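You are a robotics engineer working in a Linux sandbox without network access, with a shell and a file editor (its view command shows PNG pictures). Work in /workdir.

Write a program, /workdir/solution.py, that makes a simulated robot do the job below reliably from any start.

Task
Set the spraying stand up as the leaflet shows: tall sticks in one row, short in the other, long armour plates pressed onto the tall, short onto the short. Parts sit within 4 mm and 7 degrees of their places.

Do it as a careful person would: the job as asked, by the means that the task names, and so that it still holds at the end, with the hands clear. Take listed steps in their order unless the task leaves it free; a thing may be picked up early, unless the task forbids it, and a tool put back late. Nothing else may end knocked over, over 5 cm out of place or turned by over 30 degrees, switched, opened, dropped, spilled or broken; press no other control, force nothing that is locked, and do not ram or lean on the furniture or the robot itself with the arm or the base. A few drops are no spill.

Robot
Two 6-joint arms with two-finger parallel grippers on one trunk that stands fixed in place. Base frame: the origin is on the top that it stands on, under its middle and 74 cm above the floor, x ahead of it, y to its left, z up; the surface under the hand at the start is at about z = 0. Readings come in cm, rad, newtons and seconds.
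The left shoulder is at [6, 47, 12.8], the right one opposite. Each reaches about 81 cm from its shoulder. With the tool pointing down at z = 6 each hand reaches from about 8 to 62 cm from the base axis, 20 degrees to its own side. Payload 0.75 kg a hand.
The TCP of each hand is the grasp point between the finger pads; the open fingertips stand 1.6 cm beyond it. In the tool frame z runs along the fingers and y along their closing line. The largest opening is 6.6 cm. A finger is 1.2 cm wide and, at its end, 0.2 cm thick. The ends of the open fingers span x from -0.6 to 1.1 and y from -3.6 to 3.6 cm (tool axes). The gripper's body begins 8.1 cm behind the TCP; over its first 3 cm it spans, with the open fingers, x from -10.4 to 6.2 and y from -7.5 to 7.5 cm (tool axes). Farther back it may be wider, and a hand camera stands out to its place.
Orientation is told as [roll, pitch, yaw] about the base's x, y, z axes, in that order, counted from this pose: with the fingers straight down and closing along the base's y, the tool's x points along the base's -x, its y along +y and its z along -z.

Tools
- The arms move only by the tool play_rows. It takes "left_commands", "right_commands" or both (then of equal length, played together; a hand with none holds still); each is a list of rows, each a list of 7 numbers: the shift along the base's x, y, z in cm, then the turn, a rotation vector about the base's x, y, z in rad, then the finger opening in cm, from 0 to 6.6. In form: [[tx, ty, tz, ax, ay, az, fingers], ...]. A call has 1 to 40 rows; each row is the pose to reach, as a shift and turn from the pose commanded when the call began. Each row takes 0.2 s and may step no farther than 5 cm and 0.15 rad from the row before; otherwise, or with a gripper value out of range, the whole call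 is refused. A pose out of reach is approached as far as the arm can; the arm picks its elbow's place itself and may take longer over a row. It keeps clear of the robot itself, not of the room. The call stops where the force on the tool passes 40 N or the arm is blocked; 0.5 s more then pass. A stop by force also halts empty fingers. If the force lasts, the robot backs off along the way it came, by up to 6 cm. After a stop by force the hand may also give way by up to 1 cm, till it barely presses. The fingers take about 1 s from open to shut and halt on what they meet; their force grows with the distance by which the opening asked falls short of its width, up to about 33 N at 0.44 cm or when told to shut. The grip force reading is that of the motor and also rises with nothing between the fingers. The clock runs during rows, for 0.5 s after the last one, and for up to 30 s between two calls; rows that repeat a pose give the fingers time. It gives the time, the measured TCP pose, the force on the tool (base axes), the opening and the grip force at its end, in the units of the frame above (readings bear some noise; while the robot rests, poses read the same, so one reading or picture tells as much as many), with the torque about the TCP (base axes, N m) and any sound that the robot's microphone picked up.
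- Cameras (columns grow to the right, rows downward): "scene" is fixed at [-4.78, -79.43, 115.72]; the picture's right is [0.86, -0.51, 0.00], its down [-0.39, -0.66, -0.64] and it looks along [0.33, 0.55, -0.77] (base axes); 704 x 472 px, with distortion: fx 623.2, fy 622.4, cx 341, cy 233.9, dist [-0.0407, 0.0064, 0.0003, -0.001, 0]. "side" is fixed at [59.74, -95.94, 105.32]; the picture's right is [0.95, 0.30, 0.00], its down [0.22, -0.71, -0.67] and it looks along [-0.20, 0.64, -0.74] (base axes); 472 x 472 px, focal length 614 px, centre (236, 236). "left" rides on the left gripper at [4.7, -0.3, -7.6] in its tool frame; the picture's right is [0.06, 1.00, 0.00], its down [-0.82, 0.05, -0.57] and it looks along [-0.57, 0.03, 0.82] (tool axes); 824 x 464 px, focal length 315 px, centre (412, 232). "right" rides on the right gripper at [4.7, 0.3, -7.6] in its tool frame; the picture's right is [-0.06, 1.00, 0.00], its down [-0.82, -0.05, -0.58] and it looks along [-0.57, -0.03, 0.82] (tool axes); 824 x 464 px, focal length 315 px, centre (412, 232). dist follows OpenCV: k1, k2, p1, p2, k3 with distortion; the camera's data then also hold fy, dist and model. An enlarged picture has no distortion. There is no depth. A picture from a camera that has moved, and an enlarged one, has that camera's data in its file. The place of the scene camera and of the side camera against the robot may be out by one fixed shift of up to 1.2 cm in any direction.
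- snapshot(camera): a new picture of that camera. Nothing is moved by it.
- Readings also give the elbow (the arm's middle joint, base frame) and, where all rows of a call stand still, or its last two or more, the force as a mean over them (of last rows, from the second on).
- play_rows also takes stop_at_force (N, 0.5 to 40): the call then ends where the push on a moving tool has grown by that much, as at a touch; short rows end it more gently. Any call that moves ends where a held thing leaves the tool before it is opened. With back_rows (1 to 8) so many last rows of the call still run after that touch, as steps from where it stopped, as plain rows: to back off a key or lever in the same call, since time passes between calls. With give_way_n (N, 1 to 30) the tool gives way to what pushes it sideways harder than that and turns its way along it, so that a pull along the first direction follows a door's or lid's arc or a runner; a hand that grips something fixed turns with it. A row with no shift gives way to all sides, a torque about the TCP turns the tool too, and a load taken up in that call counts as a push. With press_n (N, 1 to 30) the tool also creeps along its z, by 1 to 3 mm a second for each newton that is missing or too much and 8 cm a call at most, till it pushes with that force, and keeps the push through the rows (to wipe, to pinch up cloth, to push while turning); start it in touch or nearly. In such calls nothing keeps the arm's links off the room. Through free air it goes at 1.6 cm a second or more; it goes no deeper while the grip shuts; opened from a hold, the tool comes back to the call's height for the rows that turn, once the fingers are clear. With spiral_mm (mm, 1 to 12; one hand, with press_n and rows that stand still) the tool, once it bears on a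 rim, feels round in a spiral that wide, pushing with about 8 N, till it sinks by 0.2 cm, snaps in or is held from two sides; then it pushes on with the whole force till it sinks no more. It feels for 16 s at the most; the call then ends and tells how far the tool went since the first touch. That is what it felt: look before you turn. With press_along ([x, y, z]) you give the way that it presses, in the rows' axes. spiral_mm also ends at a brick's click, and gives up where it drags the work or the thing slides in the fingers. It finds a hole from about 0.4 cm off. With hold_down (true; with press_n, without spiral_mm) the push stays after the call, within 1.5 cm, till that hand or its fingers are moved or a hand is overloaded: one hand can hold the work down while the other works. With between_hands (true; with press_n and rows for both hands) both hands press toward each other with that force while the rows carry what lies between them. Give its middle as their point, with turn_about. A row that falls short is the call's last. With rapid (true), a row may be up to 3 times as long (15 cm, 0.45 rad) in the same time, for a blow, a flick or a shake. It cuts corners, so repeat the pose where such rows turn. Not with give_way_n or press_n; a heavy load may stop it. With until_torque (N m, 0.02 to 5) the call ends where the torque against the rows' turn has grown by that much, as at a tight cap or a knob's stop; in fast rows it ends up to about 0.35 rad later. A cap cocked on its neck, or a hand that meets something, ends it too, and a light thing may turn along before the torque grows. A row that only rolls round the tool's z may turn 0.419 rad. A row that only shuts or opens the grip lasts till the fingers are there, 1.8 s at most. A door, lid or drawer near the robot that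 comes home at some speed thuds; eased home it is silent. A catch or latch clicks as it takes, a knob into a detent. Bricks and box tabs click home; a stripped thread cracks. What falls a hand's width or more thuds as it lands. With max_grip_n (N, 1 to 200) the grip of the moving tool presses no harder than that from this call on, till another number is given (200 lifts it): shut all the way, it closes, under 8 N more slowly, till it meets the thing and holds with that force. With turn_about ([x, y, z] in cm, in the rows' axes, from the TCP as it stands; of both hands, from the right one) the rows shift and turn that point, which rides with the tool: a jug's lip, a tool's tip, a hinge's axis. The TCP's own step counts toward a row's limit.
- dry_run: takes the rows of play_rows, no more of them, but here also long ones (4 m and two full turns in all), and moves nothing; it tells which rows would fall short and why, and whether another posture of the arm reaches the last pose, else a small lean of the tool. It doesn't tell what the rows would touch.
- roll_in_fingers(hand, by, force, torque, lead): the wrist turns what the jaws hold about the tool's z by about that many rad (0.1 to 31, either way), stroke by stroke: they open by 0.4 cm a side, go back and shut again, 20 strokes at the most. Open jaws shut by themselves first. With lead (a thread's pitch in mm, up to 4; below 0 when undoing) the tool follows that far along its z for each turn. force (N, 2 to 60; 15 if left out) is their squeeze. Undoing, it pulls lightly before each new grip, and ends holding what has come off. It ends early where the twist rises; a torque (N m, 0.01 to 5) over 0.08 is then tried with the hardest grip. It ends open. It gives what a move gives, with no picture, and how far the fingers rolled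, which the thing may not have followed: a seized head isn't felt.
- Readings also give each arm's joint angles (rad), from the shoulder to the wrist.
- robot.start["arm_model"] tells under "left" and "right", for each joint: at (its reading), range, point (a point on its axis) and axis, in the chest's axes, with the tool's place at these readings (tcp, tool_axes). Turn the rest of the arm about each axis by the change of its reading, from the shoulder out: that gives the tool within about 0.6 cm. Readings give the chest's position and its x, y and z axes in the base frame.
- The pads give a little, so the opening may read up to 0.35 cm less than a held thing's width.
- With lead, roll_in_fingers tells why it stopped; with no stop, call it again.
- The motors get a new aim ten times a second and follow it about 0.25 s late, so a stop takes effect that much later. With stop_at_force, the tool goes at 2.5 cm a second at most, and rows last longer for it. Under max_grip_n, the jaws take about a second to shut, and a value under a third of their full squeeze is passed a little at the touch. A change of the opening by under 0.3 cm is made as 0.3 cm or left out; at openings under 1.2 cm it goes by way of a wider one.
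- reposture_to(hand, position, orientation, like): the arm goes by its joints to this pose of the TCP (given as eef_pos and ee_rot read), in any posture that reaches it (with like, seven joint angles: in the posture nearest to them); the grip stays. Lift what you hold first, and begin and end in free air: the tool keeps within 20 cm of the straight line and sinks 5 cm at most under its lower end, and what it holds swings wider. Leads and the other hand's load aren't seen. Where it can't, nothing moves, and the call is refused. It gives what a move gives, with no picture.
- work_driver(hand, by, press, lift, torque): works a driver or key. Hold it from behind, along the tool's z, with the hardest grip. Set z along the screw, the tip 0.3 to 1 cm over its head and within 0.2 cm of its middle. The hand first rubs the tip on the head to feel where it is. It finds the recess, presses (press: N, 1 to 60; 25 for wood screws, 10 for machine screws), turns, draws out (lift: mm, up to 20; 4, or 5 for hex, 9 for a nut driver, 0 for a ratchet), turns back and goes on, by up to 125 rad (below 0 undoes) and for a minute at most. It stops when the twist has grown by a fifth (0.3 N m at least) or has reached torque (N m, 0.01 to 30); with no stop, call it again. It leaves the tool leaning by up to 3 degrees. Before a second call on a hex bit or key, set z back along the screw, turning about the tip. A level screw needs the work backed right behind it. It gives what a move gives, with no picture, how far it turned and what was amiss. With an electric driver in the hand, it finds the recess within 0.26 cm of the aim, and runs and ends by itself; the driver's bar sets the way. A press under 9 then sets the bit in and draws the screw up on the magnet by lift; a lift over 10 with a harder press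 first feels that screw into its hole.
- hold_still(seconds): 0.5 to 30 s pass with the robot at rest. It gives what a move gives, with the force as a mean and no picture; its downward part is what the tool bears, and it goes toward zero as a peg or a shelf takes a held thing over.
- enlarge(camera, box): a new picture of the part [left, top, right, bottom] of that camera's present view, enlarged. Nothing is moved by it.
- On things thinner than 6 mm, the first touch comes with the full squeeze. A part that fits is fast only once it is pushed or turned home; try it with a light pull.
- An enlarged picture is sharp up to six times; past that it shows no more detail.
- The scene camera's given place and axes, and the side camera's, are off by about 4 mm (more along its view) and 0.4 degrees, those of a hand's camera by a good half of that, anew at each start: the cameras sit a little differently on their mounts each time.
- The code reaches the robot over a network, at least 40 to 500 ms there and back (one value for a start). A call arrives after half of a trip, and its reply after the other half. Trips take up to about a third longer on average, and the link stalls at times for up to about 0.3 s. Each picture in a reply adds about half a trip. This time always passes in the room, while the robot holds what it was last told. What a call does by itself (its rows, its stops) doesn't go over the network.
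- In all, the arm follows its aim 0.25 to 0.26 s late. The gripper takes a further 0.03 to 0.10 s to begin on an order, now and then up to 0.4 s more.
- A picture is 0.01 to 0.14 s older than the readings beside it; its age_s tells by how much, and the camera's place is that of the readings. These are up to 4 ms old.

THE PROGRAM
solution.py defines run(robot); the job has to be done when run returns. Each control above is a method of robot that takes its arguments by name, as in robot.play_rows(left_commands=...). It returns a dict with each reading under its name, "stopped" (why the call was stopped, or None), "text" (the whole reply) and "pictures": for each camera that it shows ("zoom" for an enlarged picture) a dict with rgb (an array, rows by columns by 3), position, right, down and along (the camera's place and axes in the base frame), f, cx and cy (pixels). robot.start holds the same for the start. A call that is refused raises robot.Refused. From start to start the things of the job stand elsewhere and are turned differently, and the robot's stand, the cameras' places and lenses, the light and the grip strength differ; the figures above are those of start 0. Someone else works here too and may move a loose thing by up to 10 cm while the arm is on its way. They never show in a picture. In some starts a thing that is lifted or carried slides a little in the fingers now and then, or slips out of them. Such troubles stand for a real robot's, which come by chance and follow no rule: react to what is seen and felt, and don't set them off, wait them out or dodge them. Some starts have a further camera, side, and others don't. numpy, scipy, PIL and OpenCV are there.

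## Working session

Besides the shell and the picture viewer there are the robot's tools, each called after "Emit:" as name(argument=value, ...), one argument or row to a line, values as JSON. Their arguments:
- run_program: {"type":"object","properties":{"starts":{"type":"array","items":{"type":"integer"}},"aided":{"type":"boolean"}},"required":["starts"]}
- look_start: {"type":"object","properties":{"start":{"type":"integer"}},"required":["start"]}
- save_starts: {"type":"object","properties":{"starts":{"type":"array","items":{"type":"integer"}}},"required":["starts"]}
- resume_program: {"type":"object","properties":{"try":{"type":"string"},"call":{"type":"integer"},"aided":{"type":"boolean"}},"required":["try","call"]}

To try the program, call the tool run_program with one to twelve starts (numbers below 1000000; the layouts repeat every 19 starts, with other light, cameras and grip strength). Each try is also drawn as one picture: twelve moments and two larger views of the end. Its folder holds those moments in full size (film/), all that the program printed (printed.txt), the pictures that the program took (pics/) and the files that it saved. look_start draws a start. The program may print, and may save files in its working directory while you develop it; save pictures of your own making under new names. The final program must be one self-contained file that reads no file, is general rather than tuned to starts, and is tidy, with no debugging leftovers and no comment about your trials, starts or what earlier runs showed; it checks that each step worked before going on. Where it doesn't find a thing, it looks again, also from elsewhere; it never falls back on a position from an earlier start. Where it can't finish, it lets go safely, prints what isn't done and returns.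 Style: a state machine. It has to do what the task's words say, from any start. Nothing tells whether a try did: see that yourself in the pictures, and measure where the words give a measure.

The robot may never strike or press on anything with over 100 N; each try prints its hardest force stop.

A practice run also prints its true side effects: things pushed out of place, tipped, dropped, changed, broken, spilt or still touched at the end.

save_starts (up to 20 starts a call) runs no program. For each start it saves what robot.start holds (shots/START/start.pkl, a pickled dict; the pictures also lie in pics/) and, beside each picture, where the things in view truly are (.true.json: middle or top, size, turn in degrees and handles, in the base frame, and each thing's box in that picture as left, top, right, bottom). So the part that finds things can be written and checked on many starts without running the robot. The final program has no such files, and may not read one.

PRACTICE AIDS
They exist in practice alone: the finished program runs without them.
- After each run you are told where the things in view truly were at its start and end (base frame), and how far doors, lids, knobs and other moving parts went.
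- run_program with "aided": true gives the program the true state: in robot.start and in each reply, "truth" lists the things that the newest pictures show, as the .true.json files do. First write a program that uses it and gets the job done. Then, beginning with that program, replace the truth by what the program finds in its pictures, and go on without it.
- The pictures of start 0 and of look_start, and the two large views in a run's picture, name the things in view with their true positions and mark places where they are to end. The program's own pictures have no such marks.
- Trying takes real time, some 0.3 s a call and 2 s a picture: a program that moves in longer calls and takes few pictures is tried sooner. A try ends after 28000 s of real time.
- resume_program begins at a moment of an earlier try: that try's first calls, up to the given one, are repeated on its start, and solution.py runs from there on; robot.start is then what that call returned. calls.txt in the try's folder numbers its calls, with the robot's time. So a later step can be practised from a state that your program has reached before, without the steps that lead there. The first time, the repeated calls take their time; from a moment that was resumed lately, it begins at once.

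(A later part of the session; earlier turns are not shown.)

```bash
cd /workdir; cat src/30_view.py src/40_locate.py
```

```text
# ---------------------------------------------------------------- pictures

# Log colour ratios (red / green, blue / green), counted from the plates' grey.
CHROMA = {"mat": (-0.375, 0.40), "wood": (0.195, -0.28), "grey": (0.0, 0.0),
          "red": (0.96, -0.19), "yellow": (0.33, -1.10)}


def log_colours(rgb):
    logs = np.log(cv2.GaussianBlur(rgb.astype(np.float32), (0, 0), 0.8) + 4)
    return np.dstack([logs[..., 0] - logs[..., 1], logs[..., 2] - logs[..., 1], logs[..., 1]])


def white_balance(rgb):
    """A camera's colour cast and exposure, from the blue of the mat."""
    logs = log_colours(rgb)
    blue = (logs[..., 1] - logs[..., 0] > 0.35) & (logs[..., 2] > np.log(45))
    if blue.mean() < 0.01:
        return None
    return (np.median(logs[blue], 0) - [*CHROMA["mat"], 0]).astype(np.float32)


def sample(image, pixels):
    """Bilinear values of an image at an array of pixel positions; bytes count from 0 to 1."""
    flat = np.nan_to_num(pixels.reshape(-1, 2), nan=-9.0).clip(-9, 9999).astype(np.float32)
    padded = np.pad(flat, ((0, -len(flat) % 512 + 512), (0, 0))).reshape(-1, 512, 2)
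    values = cv2.remap(image, padded, None, cv2.INTER_LINEAR) / np.float32(255 if image.dtype == np.uint8 else 1)
    return values.reshape((-1,) + image.shape[2:])[:len(flat)].reshape(pixels.shape[:-1] + image.shape[2:])


def grown(mask, pixels):
    kernel = np.ones((2 * abs(pixels) + 1,) * 2, np.uint8)
    return cv2.dilate(mask, kernel) if pixels > 0 else cv2.erode(mask, kernel)


class View:
    """One picture, with its camera's pose T and its pixels sorted by colour."""

    def __init__(self, picture, balance):
        self.T = camera_pose(picture)
        self.f, self.centre = picture["f"], np.array([picture["cx"], picture["cy"]]) - PIXEL_CENTRE
        rgb = np.ascontiguousarray(picture["rgb"])
        if "dist" in picture:
            given = np.array([[self.f, 0, self.centre[0]], [0, picture["fy"], self.centre[1]], [0, 0, 1]])
            plain = np.array([[self.f, 0, self.centre[0]], [0, self.f, self.centre[1]], [0, 0, 1]])
            rgb = cv2.undistort(rgb, given, np.array(picture["dist"], float), None, plain)
        self.rgb = (cv2.GaussianBlur(rgb.astype(np.float32), (0, 0), 0.6) * 256).astype(np.uint16)
        logs = log_colours(rgb) - balance
        a, b, light = cv2.split(logs)
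        lit, shade = ramp(light, -1.5, -1.1), ramp(light, -0.8, -1.3)
        grey = (ramp(b - a, -0.33, -0.21) * ramp(b - a, 0.42, 0.26) * ramp(np.abs(a + b), 0.3, 0.2)
                * ramp(light, -0.75, -0.45))
        masks = {
            "mat": ramp(b - a, 0.38, 0.55) * lit,
            "wood": ramp(np.hypot(a - 0.22, b + 0.32), 0.24, 0.16) * lit,
            "grey": grey,
            "white": grey * ramp(light, -0.1, 0.2),
            "dark": ramp(light, -0.6, -0.8),
            "red": ramp(a + 0.1 * shade, 0.45, 0.65) * ramp(a + b, 0.15, 0.35),
            "yellow": ramp(-b, 0.52, 0.66) * ramp(-b - a, 0.2, 0.34),
            "free": np.pad(np.ones(np.array(a.shape) - 4), 2),
        }
        self.masks = {name: (mask * 255).astype(np.uint8) for name, mask in masks.items()}
        self.tool = None

    @property
    def eye(self):
        return self.T[:3, 3]

    def blank(self):
        return np.zeros_like(self.masks["free"])

    def silhouette(self, points, image=None):
        """Paints the convex hull of these points, as far as they lie before the camera."""
        image = self.blank() if image is None else image
        pixels = self.project(points)
        pixels = pixels[np.isfinite(pixels).all(1)]
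        if len(pixels) > 2:
            cv2.fillConvexPoly(image, cv2.convexHull(pixels.round().astype(np.int32)), 255)
        return image

    def hide_fingers(self, opening):
        cover = self.blank()
        for side in (-1, 1):
            self.silhouette(apply(self.tool, finger_corners(opening, side)), cover)
        near = grown(cover, 10) * (self.masks["dark"] > 127)
        self.masks["free"] = np.pad(~grown(grown(cover, -5) | near, 1)[2:-2, 2:-2], 2)

    def blend_label(self, mat):
        """Counts the mat's white label, with its letters, as mat: what lies on it is less bright."""
        corners = apply(mat, LABEL)
        area = (grown(self.silhouette(corners), 1) > 0) & (self.masks["free"] > 0)
        if area.any():
            light = np.log(self.rgb[..., 1] / np.float32(256) + 4)
            paper = (area & (light > np.percentile(light[area], 85) - 0.07)).astype(np.uint8)
            size = int(min(0.22 * self.scale_at(corners.mean(0)), 8)) + 1
            paper = grown(grown(paper, size + 1), -size) > 0
            self.masks["grey"][paper], self.masks["mat"][paper] = 0, 255

    def cropped(self, centre, radius):
        """The part of the view that shows this ball, or None."""
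        depth = (centre - self.eye) @ self.T[:3, 2]
        if depth < 2:
            return None
        pixel, size = self.project(centre), np.array(self.rgb.shape[1::-1])
        reach = radius * self.f * np.linalg.norm(centre - self.eye) / depth ** 2 + 12
        low, high = (np.clip(pixel + sign * reach, 0, size).astype(int) for sign in (-1, 1))
        if np.any(high - low < 12):
            return None
        crop, window = copy.copy(self), np.s_[low[1]:high[1], low[0]:high[0]]
        crop.centre, crop.rgb = self.centre - low, self.rgb[window].copy()
        crop.masks = {name: mask[window].copy() for name, mask in self.masks.items()}
        return crop

    def pixel_grid(self, step):
        height, width = self.rgb.shape[:2]
        return np.stack(np.meshgrid(np.arange(0, width, step), np.arange(0, height, step)), -1)

    def scale_at(self, point):
        """Pixels for each cm."""
        return self.f / max((point - self.eye) @ self.T[:3, 2], 1.0)

    def project(self, points):
        local = (np.asarray(points, float) - self.eye) @ self.T[:3, :3]
        depth = np.where(local[..., 2:] > 0.5, local[..., 2:], np.nan)
        return local[..., :2] / depth * self.f + self.centre

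    def rays(self, pixels):
        xy = (np.asarray(pixels, float) - self.centre) / self.f
        return np.concatenate([xy, np.ones(xy.shape[:-1] + (1,))], -1) @ self.T[:3, :3].T

    def on_level(self, pixels, z):
        rays = self.rays(pixels)
        return self.eye + rays * (z - self.eye[2]) / np.minimum(rays[..., 2:], -1e-3)

    def colour_at(self, name, points):
        return sample(self.masks[name], self.project(points))

    def shows(self, points):
        return self.colour_at("free", points) > 0.99

    def _normals(self, points, outward, tangents):
        """Pixels of edge points, the edges' normals there, and how these pixels follow a shift."""
        pixels = self.project(points)
        along = unit(self.project(points + 0.01 * tangents) - pixels)
        normals = along[:, ::-1] * [1, -1]
        if outward is not None:
            normals *= np.sign(np.sum((self.project(points + 0.01 * outward) - pixels) * normals, 1))[:, None]
        return pixels, along, normals

    def gradient(self, points, normals):
        """Pixels moved along the normals for each cm that the points are shifted."""
        local = (points - self.eye) @ self.T[:3, :3]
        rows = np.c_[normals, -np.sum(normals * local[:, :2], 1) / local[:, 2]]
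        return (rows * self.f / local[:, 2:]) @ self.T[:3, :3].T

    def trace(self, points, tangents, outward, colour, reach):
        """Seeks near each point an edge of this colour or, with outward None, a bright line on it.

        Returns which points found one, their normals and the pixels where they found it.
        """
        pixels, along, normals = self._normals(points, outward, tangents)
        steps = np.arange(-reach - 3, reach + 3.01, 0.5)
        line = pixels[:, None] + steps[:, None] * normals[:, None]
        free = sample(self.masks["free"], line)
        mask = sample(self.masks[colour], line)
        profile = sum(sample(self.rgb, line + s * along[:, None]) for s in (-1.5, 0, 1.5)) / (3 * 256)
        inner, outer = np.roll(mask, 5, 1), np.roll(mask, -5, 1)
        if outward is None:
            logs = np.log(profile[..., 0] + profile[..., 1] + 10)
            strength = (gaussian_filter1d(logs, 1.5, 1) - gaussian_filter1d(logs, 5.0, 1)) / 0.012
            gate = inner * outer
        else:
            strength = np.linalg.norm(gaussian_filter1d(profile, 1.5, 1, order=1), axis=2) / 2.0
            gate = np.maximum(inner, np.roll(mask, 3, 1)) * (1 - 0.7 * outer)
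            strength = strength ** 0.5
        peaks = (strength >= np.roll(strength, 1, 1)) & (strength > np.roll(strength, -1, 1))
        score = strength * gate * peaks * np.roll(free, 4, 1) * np.roll(free, -4, 1)
        score = np.nan_to_num(score * (np.abs(steps) <= reach) * (1 - 0.35 * (steps / reach) ** 2))
        best = np.clip(score.argmax(1), 1, len(steps) - 2)
        index = np.arange(len(points))
        before, top, after = (strength[index, best + k] for k in (-1, 0, 1))
        fine = np.clip((after - before) / np.maximum(2 * (2 * top - before - after), 1e-6), -0.5, 0.5)
        found = score[index, best] > 0.8
        return found, normals[found], (pixels + (steps[best] + 0.5 * fine)[:, None] * normals)[found]


def robust_weights(residuals, scale):
    return 1 / (1 + (residuals / scale) ** 2) ** 2


def segment(a, b, step):
    """Evenly spread points on a line, and its direction at each."""
    a, b = np.asarray(a, float), np.asarray(b, float)
    count = max(1, round(np.linalg.norm(b - a) / step))
    points = a + ((np.arange(count) + 0.5) / count)[:, None] * (b - a)
    return points, np.tile(unit(b - a), (count, 1))


def circle(centre, radius, count):
    """Points on a level circle, with its tangents and outward directions."""
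    angles = np.arange(count) * 2 * np.pi / count
    outward = np.c_[np.cos(angles), np.sin(angles), np.zeros(count)]
    return centre + radius * outward, np.cross(EZ, outward), outward


def stacked(pieces):
    return [np.concatenate(column) for column in zip(*pieces)]


# ------------------------------------------------- the mat, the stand, the hand

def top_view(view, colour, z, low, high, scale):
    """A colour mask laid flat at height z: rows along x, columns along y."""
    xs, ys = (np.arange(low[k], high[k], 1 / scale) for k in (0, 1))
    points = np.stack([*np.meshgrid(xs, ys, indexing="ij"), np.full((len(xs), len(ys)), z)], -1)
    return view.colour_at(colour, points) * view.shows(points)


def mat_border(step):
    corners = np.c_[np.array([[1, 1], [-1, 1], [-1, -1], [1, -1]]) * MAT_HALF, np.full(4, MAT_TOP)]
    points, tangents = stacked(segment(corners[k - 1], corners[k], step) for k in range(4))
    return points, tangents, np.cross(tangents, EZ)


def mat_grid():
    x1, y1 = MAT_HALF - GRID_MARGIN
    xs, ys = (np.arange(-half + GRID_STEP, half - 1, GRID_STEP) for half in MAT_HALF)
    return stacked([segment((x, -y1, MAT_TOP), (x, y1, MAT_TOP), 0.7) for x in xs]
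                   + [segment((-x1, y, MAT_TOP), (x1, y, MAT_TOP), 0.7) for y in ys])


def border_match(view, cameras, mats):
    """How well the mat's outline fits the picture, for each pair of camera and mat poses."""
    points, _, outward = mat_border(2.5)
    frames = np.linalg.inv(cameras) @ mats
    contrast = (view.masks["mat"] / np.float32(255) - view.masks["wood"] / np.float32(255)) * (view.masks["free"] > 0)
    total = 0
    for depth in (-2.5, -1.2, -0.4, 0.4, 1.2, 2.5):
        local = (points + depth * outward) @ np.swapaxes(frames[:, :3, :3], 1, 2) + frames[:, None, :3, 3]
        pixels = local[..., :2] / np.maximum(local[..., 2:], 0.5) * view.f + view.centre
        total = total - np.sign(depth) * sample(contrast, pixels).sum(1)
    return total / (6 * len(points))


def find_mat(views):
    """The mat's pose from the fixed cameras, or None."""
    scale, low, high = 2, np.array([-15.0, -90.0]), np.array([90.0, 90.0])
    contrast = sum(top_view(view, "mat", MAT_TOP, low, high, scale)
                   - top_view(view, "wood", MAT_TOP, low, high, scale) for view in views) / len(views)
    cells = np.moveaxis(np.mgrid[-100:101, -100:101], 0, -1) / scale
    best = (0.0, None)
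    for yaw in np.arange(-45, 45.1, 0.5) * DEG:
        beyond = np.max(np.abs(cells @ rot(EZ * yaw)[:2, :2]) - MAT_HALF, -1)
        kernel = np.clip(-beyond * scale, -1, 1) * (beyond < 4)
        scores = cv2.filter2D(contrast, -1, kernel / np.abs(kernel).sum(), borderType=cv2.BORDER_CONSTANT)
        if scores.max() > best[0]:
            best = scores.max(), flat_pose(*(np.unravel_index(scores.argmax(), scores.shape) + low * scale) / scale, yaw)
    return best[1] if best[0] > 0.3 else None


def find_stand(views, mat):
    """x, y and yaw of the stand from its white rings, or None."""
    scale = 6
    low, high = mat[:2, 3] - MAT_HALF, mat[:2, 3] + MAT_HALF
    radii = np.hypot(*np.mgrid[-10:11, -10:11]) / scale
    ring, surround = (radii > 0.45) & (radii < RING_RADIUS), (radii > 1.1) & (radii < 1.65)
    votes = []
    for view in views:
        white = top_view(view, "white", STAND_TOP, low, high, scale)
        other = sum(top_view(view, name, STAND_TOP, low, high, scale) for name in ("white", "mat", "wood"))
        votes.append(np.maximum(0, cv2.filter2D(white, -1, ring / ring.sum())
                                - 2 * cv2.filter2D(other, -1, surround / surround.sum())))
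    votes = cv2.GaussianBlur(np.max(votes, 0), (0, 0), 1.5)
    peaks = np.argwhere((votes > 0.15) & (votes == cv2.dilate(votes, np.ones((15, 15))))) / scale + low
    best = None
    for a, b in itertools.permutations(peaks, 2):
        if abs(np.linalg.norm(b - a) - 3 * HOLE_PITCH) < 0.7 and b[1] > a[1]:
            yaw = np.arctan2(a[0] - b[0], b[1] - a[1])
            for first in (0, 4):
                place = np.r_[a - apply(flat_pose(0, 0, yaw), HOLES[first])[:2], yaw]
                misses = np.linalg.norm(apply(flat_pose(*place), HOLES)[:, None, :2] - peaks, axis=2).min(1)
                if np.sum(misses < 0.6) >= 7 and (best is None or np.median(misses) < best[0]):
                    best = np.median(misses), place
    return None if best is None else best[1]


class Locator:
    """Finds a hand camera's true pose from the mat and the stand, and learns the arm's errors from it."""
    FLOOR = np.diag(np.r_[[0.015] * 3, [0.04 * DEG] * 3, 0.01, 0.01, 0.03 * DEG] ** 2)

    def __init__(self, calibration, mat):
        self.calibration, self.mat = calibration, mat
        self.stand_known = False
        self.grid, self.border = mat_grid(), mat_border(0.7)
        self.rings = stacked(circle(hole, RING_RADIUS, 20) for hole in HOLES)

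    def _place(self, arm, view, q, x):
        """Sets the view's poses by the state x; returns how camera and stand follow that state."""
        block = self.calibration.blocks[arm.name]
        errors = x[block] + np.vstack([np.zeros(Calibration.SIZE), 1e-5 * np.eye(Calibration.SIZE)])
        tools = arm.tool_at(q, errors)
        cameras = tools @ np.array([arm.camera_in_tool(e) for e in errors])
        view.tool, view.T = tools[0], cameras[0]
        H = np.zeros((9, len(x)))
        H[:3, block] = (cameras[1:, :3, 3] - view.eye).T / 1e-5
        H[3:6, block] = rotvec(cameras[1:, :3, :3] @ view.T[:3, :3].T).T / 1e-5
        H[6:, :3] = np.eye(3)
        return H

    def _marks(self, view, x, reach):
        """Found marks: their points in their own frame, whether on the stand, normals and pixels."""
        kinds = [(self.mat, *self.grid, None, "mat"), (self.mat, *self.border, "mat")]
        if self.stand_known:
            kinds.append((flat_pose(*x[:3]), *self.rings, "white"))
        marks = []
        for frame, local, tangents, outward, colour in kinds:
            points, R = apply(frame, local), frame[:3, :3]
            use = view.shows(points) & (np.linalg.norm(points - view.eye, axis=1) < 55)
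            limit = min(reach, 5) if colour == "white" else reach
            found, normals, pixels = view.trace(points[use], tangents[use] @ R.T,
                                                None if outward is None else outward[use] @ R.T, colour, limit)
            weight = 0.3 if outward is not None and colour == "mat" else 1.0
            marks.append((local[use][found], np.full(found.sum(), colour == "white"), normals, pixels,
                          np.full(found.sum(), weight)))
        return stacked(marks)

    def _fit(self, arm, view, q, x, reaches):
        """Iterated Kalman update from the state x; returns the state, its covariance and the marks that fit."""
        x0, P = self.calibration.x, self.calibration.P
        H = self._place(arm, view, q, x)
        for reach in reaches:
            local, on_stand, normals, pixels, trust = self._marks(view, x, reach)
            for scale in (max(0.7 * reach, 2.0), max(0.35 * reach, 1.2)):
                points = np.where(on_stand[:, None], apply(flat_pose(*x[:3]), local), apply(self.mat, local))
                misses = np.nan_to_num(np.sum((pixels - view.project(points)) * normals, 1), nan=99)
                G = view.gradient(points, normals)
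                swing = np.cross(points - [*x[:2], 0], G)[:, 2]
                A = np.c_[-G, -np.cross(points - view.eye, G), np.c_[G[:, :2], swing] * on_stand[:, None]]
                weighted = A.T * trust * robust_weights(misses, scale) / 1.5 ** 2
                blur = np.linalg.inv(np.eye(9) + weighted @ A @ self.FLOOR)
                information, pull = blur @ weighted @ A, blur @ weighted @ misses
                gain = P @ H.T @ np.linalg.inv(np.eye(9) + information @ H @ P @ H.T)
                x = x0 + gain @ (pull + information @ H @ (x - x0))
                H = self._place(arm, view, q, x)
        P = P - gain @ information @ H @ P
        return x, (P + P.T) / 2, int(np.sum(np.abs(misses) < 1.2)), len(misses)

    def _guesses(self, arm, view, q):
        """Likely states of an arm that is not calibrated yet, by the mat's outline."""
        calibration, random = self.calibration, np.random.default_rng(0)
        block = calibration.blocks[arm.name]
        states = random.multivariate_normal(calibration.x, calibration.P, 2500, method="eigh")
        for spread in (0.4, 0.2, 0.1, None):
            cameras = arm.tool_at(q, states[:, block]) @ arm.camera_in_tool()
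            best = states[np.argsort(border_match(view, cameras, self.mat))[::-1][:20]]
            if spread is None:
                best[:, block][:, Calibration.EYE] = calibration.x[block][Calibration.EYE]
                return best[:5]
            noise = random.multivariate_normal(0 * calibration.x, calibration.P, 1000, method="eigh")
            states = np.repeat(best, 50, 0) + spread * noise

    def locate(self, arm, view):
        """Sets the view's true pose; returns how many marks bear it out."""
        calibration = self.calibration
        arm.read_camera(view.T)
        q = arm.q
        H = self._place(arm, view, q, calibration.x)
        view.hide_fingers(arm.opening)
        variances = np.diag(H @ calibration.P @ H.T)
        doubt = view.f * np.sqrt(variances[:3].max() / 20 ** 2 + variances[3:6].max())
        starts = self._guesses(arm, view, q) if doubt > 8 else [calibration.x]
        reaches = (12, 8, 4, 3) if doubt > 2.5 else (6, 3)
        x, P, fitting, total = max((self._fit(arm, view, q, x, reaches) for x in starts), key=lambda fit: fit[2])
        good = fitting >= max(0.6 * total, 120 if doubt > 8 else 25)
        if good:
            calibration.x, calibration.P = x, P
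        self._place(arm, view, q, calibration.x)
        view.hide_fingers(arm.opening)
        view.blend_label(self.mat)
        return fitting if good else 0
```

```bash
cd /workdir; cat src/50_things.py
```

```text
# ------------------------------------------------------------------- things

def enter_box(origin, rays, half):
    """How far along each ray a box is entered, inf for a miss; all in the box's axes."""
    rays = np.where(np.abs(rays) < 1e-9, 1e-9, rays)
    a, b = (-half - origin) / rays, (half - origin) / rays
    near, far = np.minimum(a, b).max(-1), np.maximum(a, b).min(-1)
    return np.where((near <= far) & (near > 0), near, np.inf)


class Solids:
    """Boxes, each a pose and half sizes, to keep clear of and to hide things."""
    FAR = 7.0

    def __init__(self, boxes):
        self.boxes = [(T, np.asarray(half, float)) for T, half in boxes]

    def distance(self, points):
        """From each point to the nearest box, up to FAR; negative inside."""
        flat = points.reshape(-1, 3)
        low, high = flat.min(0) - self.FAR, flat.max(0) + self.FAR
        nearest = np.full(len(flat), self.FAR)
        for T, half in self.boxes:
            extent = np.abs(T[:3, :3]) @ half
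            if np.all(T[:3, 3] + extent > low) and np.all(T[:3, 3] - extent < high):
                x, y, z = np.abs(T[:3, :3].T @ (flat - T[:3, 3]).T) - half[:, None]
                outside = np.sqrt(np.maximum(x, 0) ** 2 + np.maximum(y, 0) ** 2 + np.maximum(z, 0) ** 2)
                nearest = np.minimum(nearest, outside + np.minimum(np.maximum(np.maximum(x, y), z), 0))
        return nearest.reshape(points.shape[:-1])

    def hit(self, origin, rays):
        return np.min([enter_box((origin - T[:3, 3]) @ T[:3, :3], rays @ T[:3, :3], half)
                       for T, half in self.boxes], 0)

    def height(self, points):
        """The height of the topmost surface at these places."""
        return 50 - self.hit(points * [1, 1, 0] + 50 * EZ, -EZ)


def grasp(point, yaw, lean, depth):
    """The tool's pose when a point lies between the pads, so far behind the fingertips."""
    R = tool_rotation(yaw * DEG, lean * DEG)
    return pose(point - R @ (0.15, 0, FINGER_TIP - depth), R)


class Grasps:
    """Ways to hold a part: tool poses in its axes, widths, costs, and which will do for mounting it."""

    def __init__(self, rows):
        self.tools, self.widths, self.costs, self.firm = map(np.array, zip(*rows))


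class Stick:
    """A painting stick along its z: peg, coloured body, collar, pointed pin."""
    RADIUS, PEG, COLLAR, PIN = 0.6, 1.6, 0.3, 1.0
    ATTITUDES = [rot(EY * 90 * DEG), rot(EY * -90 * DEG)]
    SYMMETRIES = np.array([flat_pose(0, 0, turn * DEG) for turn in range(0, 360, 15)])
    RESTS, SETTLING = ATTITUDES[:1], [0]

    def __init__(self, name, length, colour):
        self.name, self.colour = name, colour
        self.half = np.array([self.RADIUS, self.RADIUS, length / 2])
        self.low, self.high = self.PEG - length / 2, length / 2 - self.PIN - self.COLLAR
        self.seat = -self.low
        self.core = segment(self.low * EZ, self.high * EZ, 0.5)[0]
        self.hull = np.vstack([circle(z * EZ, self.RADIUS, 8)[0] for z in (self.low, self.high)])
        self.balls = np.array([[0, 0, z, self.RADIUS] for z in np.linspace(0.5 - length / 2, length / 2 - 0.5, 9)])
        high = [(grasp((self.high - drop) * EZ, 0, lean, 0.95), 2 * self.RADIUS,
                 0.1 * drop + ramp((self.high - drop - self.low) * np.sin(lean * DEG), 3.6, 5.0) + 0.3 * (lean < 10), True)
                for lean in (5, 15, 24, 32, 39, 46, 53) for drop in (1.3, 2.4)]
        by_tips = [(grasp((self.high - 2.4) * EZ, 0, lean, 0.15), 2 * self.RADIUS, 1.5, lean < 70)
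                   for lean in (-45, -38, 52, 60, 67, 90)]
        self.grasps = Grasps(high + by_tips)

    @staticmethod
    def end_on(T, eye):
        """Whether too little of the body shows from there."""
        return abs(unit(eye - T[:3, 3]) @ T[:3, 2]) > np.cos(20 * DEG)

    def outline(self, eye):
        """Points on the coloured body's outline as seen from eye, their tangents and outward directions."""
        heading = np.arctan2(eye[1], eye[0])
        grazing = np.arccos(self.RADIUS / max(np.hypot(eye[0], eye[1]), self.RADIUS))
        pieces = []
        for angle in (heading - grazing, heading + grazing):
            outward = rot(EZ * angle) @ EX
            points, tangents = segment(self.low * EZ, self.high * EZ, 0.3)
            pieces.append((points + self.RADIUS * outward, tangents, np.tile(outward, (len(points), 1))))
        for z, end in ((self.low, -1), (self.high, 1)):
            far_side = end < 0 and eye[2] < z
            outward = rot(np.outer(heading + np.pi * far_side + np.linspace(-1, 1, 7), EZ)) @ EX
            pieces.append((z * EZ + self.RADIUS * outward, np.cross(EZ, outward), np.tile(end * EZ, (7, 1))))
        return stacked(pieces)

    def mismatch(self, view, T):
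        """Low where the body has its colour and the white collar is at the right end."""
        collar, peg = view.colour_at("grey", apply(T, np.outer([self.high + 0.2, self.low - 0.2], EZ)))
        return 1 - view.colour_at(self.colour, apply(T, self.core)).mean() + 0.3 * (1 - collar + peg)


class Plate:
    """An armour plate: a channel along its x, open towards -z, with a socket in its middle."""
    WALL = 0.2
    ATTITUDES = [rot(axis * angle * DEG) for axis, angle in
                 ((EX, 0), (EX, 90), (EX, -90), (EX, 180), (EY, 90), (EY, -90))]
    SYMMETRIES = np.array([flat_pose(0, 0, turn * DEG) for turn in (0, 180)])
    RESTS, SETTLING = ATTITUDES[:2], [0, -15 * DEG, 15 * DEG]
    colour = "grey"

    def __init__(self, name, length, stick):
        self.name, self.stick = name, stick
        self.half = x, y, z = np.array([length / 2, 0.9, 0.65])
        self.seat = stick.seat + stick.high + stick.COLLAR + z
        self.hull = CORNERS * self.half
        self.balls = np.array([[a, b, 0, z] for a in np.linspace(0.5 - x, x - 0.5, 5) for b in (-0.35, 0.35)])
        self.grasps = Grasps((grasp(np.zeros(3), yaw, lean, depth), width, 2 * (0.45 - depth) + 0.8 * (yaw > 0),
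                              yaw == 0 and abs(lean) < 50 and depth > 0)
                             for yaw, width in ((0, 2 * y), (90, length))
                             for lean in np.arange(-180, 180, 7.5) for depth in (0.45, 0.3, 0.15, -0.1))
        t = self.WALL / 2
        self.core = np.array([[a, b, z - t] for a in np.linspace(0.4 - x, x - 0.4, 5) for b in (-0.5, 0, 0.5)])
        self.pieces = Solids([(pose((0, 0, z - t)), (x, y, t)), (pose((0, y - t, 0)), (x, t, z)),
                              (pose((0, t - y, 0)), (x, t, z)), (pose((0, 0, -0.001)), (0.6, y - t, z))])
        inner, roof = y - self.WALL, z - self.WALL
        profile = np.array([[0, -y, z], [0, y, z], [0, y, -z], [0, inner, -z], [0, inner, roof],
                            [0, -inner, roof], [0, -inner, -z], [0, -y, -z]])
        normals = np.cross(EX, unit(np.roll(profile, -1, 0) - profile))
        lines = [(profile[k] - x * EX, profile[k] + x * EX, normals[k] + normals[k - 1]) for k in (0, 1, 2, 3, 6, 7)]
        lines += [(profile[k] + end, profile[(k + 1) % 8] + end, normals[k] + unit(end))
                  for k in range(8) for end in (x * EX, -x * EX)]
        self.edges = stacked((*segment(a, b, 0.25), np.tile(unit(outward), (len(segment(a, b, 0.25)[0]), 1)))
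                             for a, b, outward in lines)

    @staticmethod
    def end_on(T, eye):
        return False

    def outline(self, eye):
        points, _, outward = self.edges
        beside = np.isinf(self.pieces.hit(eye, points + 0.03 * outward - eye))
        return [column[beside] for column in self.edges]

    def mismatch(self, view, T):
        """Low where each outer face is evenly grey and nothing around the plate is."""
        step = max(1, int(view.scale_at(T[:3, 3]) / 10))
        grey, mat, wood, free = (view.masks[name][::step, ::step] / 255 for name in ("grey", "mat", "wood", "free"))
        light = np.log(view.rgb[::step, ::step, 1] / 256 + 8)
        eye, rays = apply(inv(T), view.eye), view.rays(view.pixel_grid(step)) @ T[:3, :3]
        depth = self.pieces.hit(eye, rays)
        covered = np.isfinite(depth)
        cost = np.where(covered, 0.3 + 0.7 * np.maximum(mat, wood), grey)
        on_face = np.abs(np.abs(eye + np.where(covered, depth, 0)[..., None] * rays) - self.half) < 1e-4
        for face in np.moveaxis(on_face, -1, 0) & covered & (free > 0):
            if face.any():
                uneven = ramp(np.abs(light[face] - np.median(light[face])), 0.05, 0.3)
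                cost[face] = np.maximum(uneven, np.maximum(mat, wood)[face])
        return np.sum(cost * free) * (step / view.scale_at(T[:3, 3])) ** 2 / 8


TALL_STICK, SHORT_STICK = Stick("tall stick", 9.9, "red"), Stick("short stick", 6.9, "yellow")
LONG_PLATE, SHORT_PLATE = Plate("long plate", 4.4, TALL_STICK), Plate("short plate", 3.0, SHORT_STICK)
# The leaflet's steps: each kind of part, and the holes of the stand that it goes to.
STEPS = {TALL_STICK: range(0, 4), LONG_PLATE: range(0, 4), SHORT_STICK: range(4, 8), SHORT_PLATE: range(4, 8)}


@dataclass(eq=False)
class Part:
    kind: object
    T: np.ndarray
    sights: list = field(default_factory=list)
    failures: float = 0
    home: bool = False

    @property
    def centre(self):
        return self.T[:3, 3]

    @property
    def upright(self):
        return self.T[2, 2] > np.cos(45 * DEG)


@dataclass(eq=False)
class Place:
    """A pose in which a part rests or is to rest: on the ground, in a hole, or mounted for good."""
    T: np.ndarray
    in_hole: bool = False
    mount: tuple = None
    part: Part = None


@dataclass
class Fit:
    """A part's fitted pose; seen and found are shares of its outline in the first view."""
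    kind: object
    T: np.ndarray
    seen: float
    found: float


def closest_twin(kind, T, other):
    """Of the poses in which the part looks as in T, the one that is turned least from the other."""
    twins = T @ kind.SYMMETRIES
    return twins[np.einsum("nij,ij->n", twins[:, :3, :3], other[:3, :3]).argmax()]


def fit_pose(kind, start, views, frame, sigma, reaches=(0.5, 0.25, 0.12)):
    """Fits a part's outline to the views; it may leave start by about sigma, told in the axes of frame."""
    R, step, T = frame[:3, :3], np.zeros(6), start
    seen = found = 0.0
    for reach in reaches:
        marks = []
        for view in views:
            local, tangents, outward = kind.outline(apply(inv(T), view.eye))
            use = view.shows(apply(T, local))
            scale = view.scale_at(T[:3, 3])
            hits, normals, pixels = view.trace(apply(T, local[use]), tangents[use] @ T[:3, :3].T,
                                               outward[use] @ T[:3, :3].T, kind.colour, max(2, round(reach * scale)))
            marks.append((view, local[use][hits], normals, pixels, scale, use))
        for narrowing in (0.7, 0.4, 0.3):
            information, pull = np.diag(1 / np.square(sigma)), -step / np.square(sigma)
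            for view, local, normals, pixels, scale, use in marks[::-1]:
                points = apply(T, local)
                misses = np.nan_to_num(np.sum((pixels - view.project(points)) * normals, 1), nan=99)
                G = np.nan_to_num(view.gradient(points, normals))
                A = np.c_[G @ R, np.cross(points - frame[:3, 3] - R @ step[:3], G) @ R]
                weighted = A.T * robust_weights(misses, max(narrowing * reach * scale, 1.5)) / (1 + 0.03 * scale) ** 2
                information, pull = information + weighted @ A, pull + weighted @ misses
                seen, found = use.mean(), np.sum(np.abs(misses) < 1 + 0.035 * scale) / max(use.sum(), 1)
            step = step + np.linalg.solve(information, pull)
            T = nudged(frame, step) @ inv(frame) @ start
    return Fit(kind, T, seen, found)


def guesses_from_blob(view, blob, ground, kinds):
    """Resting poses that would give a blob about this outline, the likeliest first."""
    directions = circle(np.zeros(3), 1, 16)[0][:, :2]
    extent = (blob @ directions.T).max(0) + 0.5
    middle = (blob.min(0) + blob.max(0)) / 2
    turns = rot(np.outer(np.arange(0, 180, 6) * DEG, EZ))
    guesses = []
    for kind in kinds:
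        for attitude in kind.ATTITUDES:
            z = ground + np.abs(attitude[2]) @ kind.half
            corners = view.project(kind.hull @ np.swapaxes(turns @ attitude, 1, 2) + view.on_level(middle, z))
            gaps = extent - (corners @ directions.T).max(1)
            shifts = gaps @ directions / 8
            errors = np.nan_to_num(np.abs(gaps - shifts @ directions.T).mean(1), nan=1e3)
            k = errors.argmin()
            T = pose(view.on_level(middle + shifts[k], z), turns[k] @ attitude)
            guesses.append((errors[k] / view.scale_at(T[:3, 3]), kind, T))
    return sorted(guesses, key=lambda guess: guess[0])


def find_rack(views, mat, kind):
    """The pose of the rack in which these sticks stand, or None."""
    scale = 4
    low, high = mat[:2, 3] - MAT_HALF - 3, mat[:2, 3] + MAT_HALF + 3
    levels = RACK_TOP + np.linspace(0.6, kind.high - kind.low - 0.6, 4)
    votes = np.min([sum(top_view(view, kind.colour, z, low, high, scale) for view in views)
                    / (0.7 + sum(top_view(view, "free", z, low, high, scale) for view in views)) for z in levels], 0)
    votes = cv2.GaussianBlur(votes, (0, 0), 1.5)
    peaks = np.argwhere((votes > 0.25) & (votes == cv2.dilate(votes, np.ones((21, 21))))) / scale + low
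    best = (0.0, None)
    for a, b in itertools.combinations(peaks, 2):
        if abs(np.linalg.norm(b - a) - np.ptp(RACK_HOLES[:, 1])) < 1:
            rack = flat_pose(*(a + b) / 2, np.arctan2(a[0] - b[0], b[1] - a[1]), RACK_TOP - RACK_HALF[2])
            score = sample(votes, (apply(rack, RACK_HOLES)[:, :2] - low)[:, ::-1] * scale).mean()
            best = max(best, (score, rack), key=lambda entry: entry[0])
    return best[1] if best[0] > 0.3 else None


def find_leaflet(views, mat):
    """The pose of the middle of the leaflet's foot, or None."""
    scale = 3
    low, high = mat[:2, 3] + [MAT_HALF[0] - 3, -55], mat[:2, 3] + [MAT_HALF[0] + 25, 55]
    paper, wood, blue, free = (sum(top_view(view, name, 0.3, low, high, scale) for view in views)
                               for name in ("grey", "wood", "mat", "free"))
    contrast = (paper - 3 * wood - 3 * blue).clip(-free, free) / (free + 0.3)
    cells = np.moveaxis(np.mgrid[-36:37, -84:85], 0, -1) / scale
    best = (0.0, None)
    for yaw in np.arange(-15, 15.1, 0.5) * DEG:
        x, y = np.moveaxis(cells @ rot(EZ * yaw)[:2, :2], -1, 0)
        beyond = np.maximum(-x, np.abs(y) - LEAFLET_WIDTH / 2)
        kernel = np.clip(-beyond * scale, -1, 1) * (np.abs(beyond) < 2) * (x < 6)
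        scores = cv2.filter2D(contrast, -1, kernel / np.abs(kernel).sum(), borderType=cv2.BORDER_CONSTANT)
        if scores.max() > best[0]:
            best = scores.max(), flat_pose(*(np.unravel_index(scores.argmax(), scores.shape) + low * scale) / scale, yaw)
    return best[1] if best[0] > 0.3 else None
```

```bash
cd /workdir; cat src/60_world.py
```

```text
# -------------------------------------------------------------------- world

class World:
    """What is known of the table: its fixtures, the loose parts and the parts on the stand."""
    TABLE_LOW, TABLE_HIGH = np.array([2.0, -58.0]), np.array([66.0, 58.0])
    ARM_BASE_HALF, MAST_HALF = (10.0, 10.0, 1.2), (5.0, 5.0, 3.0)

    def __init__(self, calibration, mat, arms):
        self.calibration, self.mat, self.arms = calibration, mat, arms
        self.racks = {}
        self.leaflet = None
        self.loose = []
        self.mounted = {}
        self.cells = np.mgrid[self.TABLE_LOW[0]:self.TABLE_HIGH[0]:2.5, self.TABLE_LOW[1]:self.TABLE_HIGH[1]:2.5,
                              0:1].reshape(3, -1).T
        self.unseen = np.zeros(len(self.cells))

    def seat(self, kind, hole):
        """The pose in which a part belongs."""
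        return self.calibration.stand @ flat_pose(*HOLES[hole, :2], 90 * DEG, STAND_TOP + kind.seat)

    def grounds(self):
        """The boxes on which parts can lie."""
        stand = self.calibration.stand
        boxes = [(pose((40, 0, -5)), (200, 200, 5)), (self.mat, (*MAT_HALF, MAT_TOP)), (stand, (*STAND_HALF, STAND_TOP))]
        for side in (-1, 1):
            boxes.append((stand @ pose((side * (STAND_HALF[0] + 0.6), 0, 1.3)), (0.6, 2.7, 0.6)))
            boxes.append((stand @ pose((0, side * (STAND_HALF[1] + 0.6), 1.3)), (2.7, 0.6, 0.6)))
        return boxes + [(rack, RACK_HALF) for rack in self.racks.values()]

    def _leaflet_card(self):
        """The leaflet's face; until it is found, one that may stand anywhere behind the mat."""
        foot = self.mat @ pose((MAT_HALF[0] + 2, 0, 0)) if self.leaflet is None else self.leaflet
        width = LEAFLET_WIDTH + (20 if self.leaflet is None else 1)
        slope = pose((0, 0, 0.5), rot(-EY * LEAFLET_SLOPE))
        return foot @ slope @ pose((LEAFLET_LENGTH / 2 - 0.5, 0, -1.5)), (LEAFLET_LENGTH / 2 + 0.5, width / 2, 1.5)

    def fixtures(self):
        boxes = [self._leaflet_card(), (pose((0, 0, 3)), self.MAST_HALF), (pose((0, 0, 60)), (2.5, 2.5, 60))]
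        for x, y, _ in (arm.kin.shoulder for arm in self.arms):
            boxes += [(pose((x, y, 1.2)), self.ARM_BASE_HALF), (pose((x, y, 7)), (6, 6, 7))]
        return boxes

    def part_boxes(self, without=None):
        return [(part.T, part.kind.half) for part in [*self.loose, *self.mounted.values()] if part is not without]

    def solids(self, without=None):
        return Solids(self.grounds() + self.fixtures() + self.part_boxes(without))

    def is_free(self, kind, T, only=None):
        """Whether a part could take this pose without touching a loose one, or only this one."""
        boxes = [(part.T, part.kind.half) for part in self.loose if only in (None, part)]
        return not boxes or (Solids(boxes).distance(apply(T, kind.balls[:, :3])) - kind.balls[:, 3]).min() > -0.35

    def open_places(self, kind):
        """The places on the stand that still wait for a part of this kind."""
        return [Place(self.seat(kind, hole), mount=(kind, hole)) for hole in STEPS[kind]
                if (kind, hole) not in self.mounted]

    def free_spots(self, kind):
        """A few points on the mat, between the arms, with room round them for a part."""
        spots = apply(self.mat, [(x, y, MAT_TOP + 1) for x in (-11, -8, -5) for y in np.arange(-20, 21, 2.5)])
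        room = Solids(self.grounds()[2:] + self.part_boxes()).distance(spots) - kind.half.max()
        merit = np.where(room > 1.2, np.minimum(room, 3.5) - 0.25 * np.abs(spots[:, 1]), -np.inf)
        for _ in range(3):
            if np.isfinite(merit.max()):
                spot = spots[merit.argmax()]
                merit[np.linalg.norm(spots - spot, axis=1) < 4.5] = -np.inf
                yield spot

    def empty_holes(self, kind):
        """The places in the racks and on the stand where a stick of this kind could stand."""
        holes = [pose(hole + kind.seat * EZ) for rack in self.racks.values() for hole in apply(rack, RACK_HOLES)]
        holes += [place.T for place in self.open_places(kind)]
        return [Place(T, in_hole=True) for T in holes if self.is_free(kind, T)]

    def resting_places(self, kind, upright=False):
        """Where a part can be put down for the time being: in empty holes and on the mat."""
        places = self.empty_holes(kind) if isinstance(kind, Stick) else []
        places += [Place(pose((*spot[:2], MAT_TOP + np.abs(rest[2]) @ kind.half), rot(EZ * yaw * DEG) @ rest))
                   for spot in self.free_spots(kind) for rest in kind.RESTS
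                   for yaw in range(0, 180 if rest[2, 2] > 0.9 else 360, 30)]
        places.sort(key=lambda place: place.T[2, 2] < 0.9)
        return [place for place in places if place.T[2, 2] > 0.9 or not upright]

    def skew(self, mount):
        """By how much a mounted part was last seen turned out of line."""
        return offset(self.seat(*mount), self.mounted[mount].T)[5]

    def missing(self, kind):
        """How many parts of this kind are neither mounted nor known to lie somewhere."""
        return len(self.open_places(kind)) - sum(part.kind is kind for part in self.loose)

    def suspect(self, point=None):
        """Marks the table as worth another search: most of all round this point, else round the mat."""
        self.cells[:, 2] = Solids(self.grounds()).height(self.cells) + 0.8
        if point is None:
            away = np.linalg.norm(np.maximum(np.abs(apply(inv(self.mat), self.cells))[:, :2] - MAT_HALF, 0), axis=1)
        else:
            away = np.linalg.norm(self.cells[:, :2] - point[:2], axis=1)
        exposed = Solids(self.fixtures()).hit(self.cells + 40 * EZ, -EZ) > 40
        self.unseen = np.maximum(self.unseen, exposed / (1 + (away / 9) ** 2) ** 1.5)

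    def forget(self, part):
        if part in self.loose:
            self.loose.remove(part)
            self.suspect(part.centre)

    def _cover(self, view):
        rays = self.cells - view.eye
        shown = view.shows(self.cells) & (self.solids().hit(view.eye, rays) > 1)
        self.unseen *= 1 - 0.95 * shown * ramp(rays @ view.T[:3, 2], 55, 20)

    def sight(self, view, centre, radius, without=None):
        """The view cropped to a place, with all that stands before it masked out; None if out of the picture."""
        crop = view.cropped(centre, radius)
        if crop is not None:
            rays = unit(crop.rays(crop.pixel_grid(3)))
            depth = self.solids(without).hit(crop.eye, rays)
            nearer = depth < rays @ (centre - crop.eye)
            hidden = nearer & (crop.eye[2] + np.where(nearer, depth, 0) * rays[..., 2] > centre[2] - 0.2)
            hidden = hidden.repeat(3, 0).repeat(3, 1)[:crop.rgb.shape[0], :crop.rgb.shape[1]]
            crop.masks["free"][hidden] = 0
        return crop

    def sight_of(self, view, part):
        """The same for a part; None unless most of it shows."""
        sight = self.sight(view, part.centre, max(np.linalg.norm(part.kind.half), 2.5) + 0.6, part)
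        shown = sight is not None and sight.shows(apply(part.T, part.kind.core)).mean() > 0.7
        return sight if shown else None

    def fit_resting(self, kind, T, sights):
        """Fits a part that stands in a hole or lies on the ground."""
        centre = T[:3, 3]
        if isinstance(kind, Plate) and centre[2] > STAND_TOP + kind.seat - 1:
            return fit_pose(kind, T, sights, pose(centre), (0.3, 0.3, 0.2, 2 * DEG, 2 * DEG, 0.5))
        if isinstance(kind, Stick) and T[2, 2] > 0.9:
            ground = Solids(self.grounds()).height(centre)
            foot = pose((*centre[:2], ground))
            return fit_pose(kind, shifted(foot, kind.seat * EZ), sights, foot, (0.7, 0.7, 0.1, DEG, DEG, 1e-3))
        heights = Solids(self.grounds()).height(apply(T, CORNERS * (kind.half + 0.1)))
        up = T[:3, np.abs(T[2, :3]).argmax()] if isinstance(kind, Plate) else EZ - T[2, 2] * T[:3, 2]
        up = unit(up * np.sign(up[2]))
        if np.ptp(heights) > 0.1:
            return fit_pose(kind, T, sights, pose(centre), (2, 2, 0.3, 12 * DEG, 12 * DEG, 0.5),
                            (0.5, 0.4, 0.25, 0.12))
        R = rot(np.cross(up, EZ) / np.sinc(angle_between(up, EZ) / np.pi)) @ T[:3, :3]
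        z = heights[0] + (np.abs(R[2]) @ kind.half if isinstance(kind, Plate) else kind.RADIUS)
        if isinstance(kind, Stick):
            R = np.c_[-EZ, np.cross(EZ, R[:, 2]), R[:, 2]]
        level = pose((*centre[:2], z), R)
        return fit_pose(kind, level, sights, pose(level[:3, 3]), (2, 2, 0.04, 0.7 * DEG, 0.7 * DEG, 0.5))

    def _best_fit(self, guesses, sights):
        fits = [self.fit_resting(kind, T, sights) for kind, T in guesses]
        weights = np.array([min(sight.scale_at(fits[0].T[:3, 3]), 20) for sight in sights]) ** 2
        return min(fits, key=lambda fit: np.average([fit.kind.mismatch(sight, fit.T) for sight in sights],
                                                    weights=weights) - 0.3 * fit.found)

    def _blobs(self, view, colour, without=None):
        """Outlines of the patches of this colour that nothing known accounts for, and the ground under each."""
        known = view.blank()
        for T, half in [self._leaflet_card()] + self.part_boxes(without):
            view.silhouette(apply(T, np.mgrid[-1:1:9j, -1:1:9j, -1:1:2j].reshape(3, -1).T * half), known)
        for hole in apply(self.calibration.stand, HOLES):
            view.silhouette(circle(hole, RING_RADIUS + 0.1, 10)[0], known)
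        patches = (view.masks[colour] & view.masks["free"] & ~grown(known, 1) > 127).astype(np.uint8)
        grounds = Solids([(shifted(T, 0.6 * EZ), half) for T, half in self.grounds()])
        for contour in cv2.findContours(grown(grown(patches, -1), 1), cv2.RETR_EXTERNAL, cv2.CHAIN_APPROX_NONE)[0]:
            blob = contour[:, 0].astype(float)
            ray = view.rays(blob.mean(0))
            if ray[2] > -0.3 * np.linalg.norm(ray):
                continue
            point = view.eye + grounds.hit(view.eye, ray) * ray
            scale = view.scale_at(point)
            if (scale > 6 and 1.2 < cv2.contourArea(contour) / scale ** 2 < 22
                    and np.all(point[:2] > self.TABLE_LOW) and np.all(point[:2] < self.TABLE_HIGH)):
                yield blob, point

    def _guesses(self, view, blob, point, colour):
        kinds = [kind for kind in STEPS if kind.colour == colour]
        guesses = guesses_from_blob(view, blob, float(Solids(self.grounds()).height(point)), kinds)
        return [(kind, T) for error, kind, T in guesses if error < min(guesses[0][0] + 0.1, 0.35)][:8]

    @staticmethod
    def _credible(fit, sight):
        core = apply(fit.T, fit.kind.core)
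        return fit.seen > 0.55 and fit.found > 0.55 and sight.colour_at(fit.kind.colour, core).mean() > 0.4

    def study(self, part, view):
        """Judges anew what a loose part is and how it lies; tells whether the view bears it out."""
        sight = self.sight_of(view, part)
        if sight is None:
            return False
        guesses = [(part.kind, part.T)]
        if isinstance(part.kind, Plate) or not part.upright:
            for blob, point in self._blobs(view, part.kind.colour, part):
                if np.linalg.norm(point - part.centre) < 2:
                    guesses += self._guesses(view, blob, point, part.kind.colour)
        sights = [sight] + part.sights
        fit = self._best_fit(guesses, sights)
        if not self._credible(fit, sight) and part.sights:
            sights = [sight]
            fit = self._best_fit(guesses, sights)
        if not self._credible(fit, sight):
            return False
        part.kind, part.T = fit.kind, closest_twin(fit.kind, fit.T, part.T)
        part.sights = sights[:1] + sorted(sights[1:], key=lambda old: -old.scale_at(part.centre))[:2]
        return True

    def verify(self, mount, view):
        """Whether the view shows a mounted part at its place; one that is plainly not there is struck off."""
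        part, seat = self.mounted[mount], self.seat(*mount)
        part.T = seat @ flat_pose(0, 0, self.skew(mount))
        sight = self.sight_of(view, part)
        if sight is None or sight.scale_at(part.centre) < 10:
            return False
        turns = (0, -20, 20, -45, 45, 70, -70) if isinstance(part.kind, Plate) else (0,)
        fit = self._best_fit([(part.kind, seat @ flat_pose(0, 0, turn * DEG)) for turn in turns], [sight])
        if self._credible(fit, sight) and np.linalg.norm(fit.T[:3, 3] - seat[:3, 3]) < 0.7:
            part.T = closest_twin(part.kind, fit.T, seat)
            return True
        if sight.colour_at(part.kind.colour, apply(seat, part.kind.core)).mean() < 0.3:
            del self.mounted[mount]
            self.suspect(part.centre)
        return False

    def scan(self, view):
        """Drops the loose parts that are gone, refines those that show well and adds new ones."""
        self._cover(view)
        for part in list(self.loose):
            sight = self.sight_of(view, part)
            if sight is None or sight.scale_at(part.centre) < 6 or part.kind.end_on(part.T, view.eye):
                continue
            scales = [old.scale_at(part.centre) for old in part.sights]
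            if sight.colour_at(part.kind.colour, apply(part.T, part.kind.core)).mean() < 0.15:
                self.forget(part)
            elif len(scales) < 2 or sight.scale_at(part.centre) > 1.5 * max(scales):
                self.study(part, view)
        for kind in (TALL_STICK, SHORT_STICK):
            for place in self.empty_holes(kind) if self.missing(kind) > 0 else []:
                sight = self.sight_of(view, Part(kind, place.T))
                if sight is not None and sight.colour_at(kind.colour, apply(place.T, kind.core)).mean() > 0.6:
                    self._add(self.fit_resting(kind, place.T, [sight]), sight)
        for colour in ("red", "yellow", "grey"):
            for blob, point in list(self._blobs(view, colour)):
                guesses = self._guesses(view, blob, point, colour)
                sight = self.sight(view, point, 3.0 if colour == "grey" else 6.0) if guesses else None
                if sight is not None:
                    self._add(self._best_fit(guesses, [sight]), sight)

    def add_rack(self, kind, rack, views):
        """Takes in a rack and the sticks that stand in it, and sets the rack right by them."""
        self.racks[kind] = rack
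        parts = [Part(kind, pose(hole + kind.seat * EZ)) for hole in apply(rack, RACK_HOLES)]
        self.loose += parts
        shifts = []
        for part in parts:
            sights = [sight for sight in (self.sight_of(view, part) for view in views) if sight is not None]
            part.sights = sorted(sights, key=lambda sight: -sight.scale_at(part.centre))[:3]
            if part.sights:
                fit = self.fit_resting(kind, part.T, part.sights)
                shifts.append(fit.T[:3, 3] - part.centre)
                part.T = fit.T
        if shifts:
            self.racks[kind] = shifted(rack, np.median(shifts, 0) * [1, 1, 0])

    def _add(self, fit, sight):
        apart = Solids(self.part_boxes() + self.fixtures()).distance(apply(fit.T, fit.kind.core)).min() > -0.1
        if apart and self._credible(fit, sight):
            self.loose.append(Part(fit.kind, fit.T, [sight]))
```

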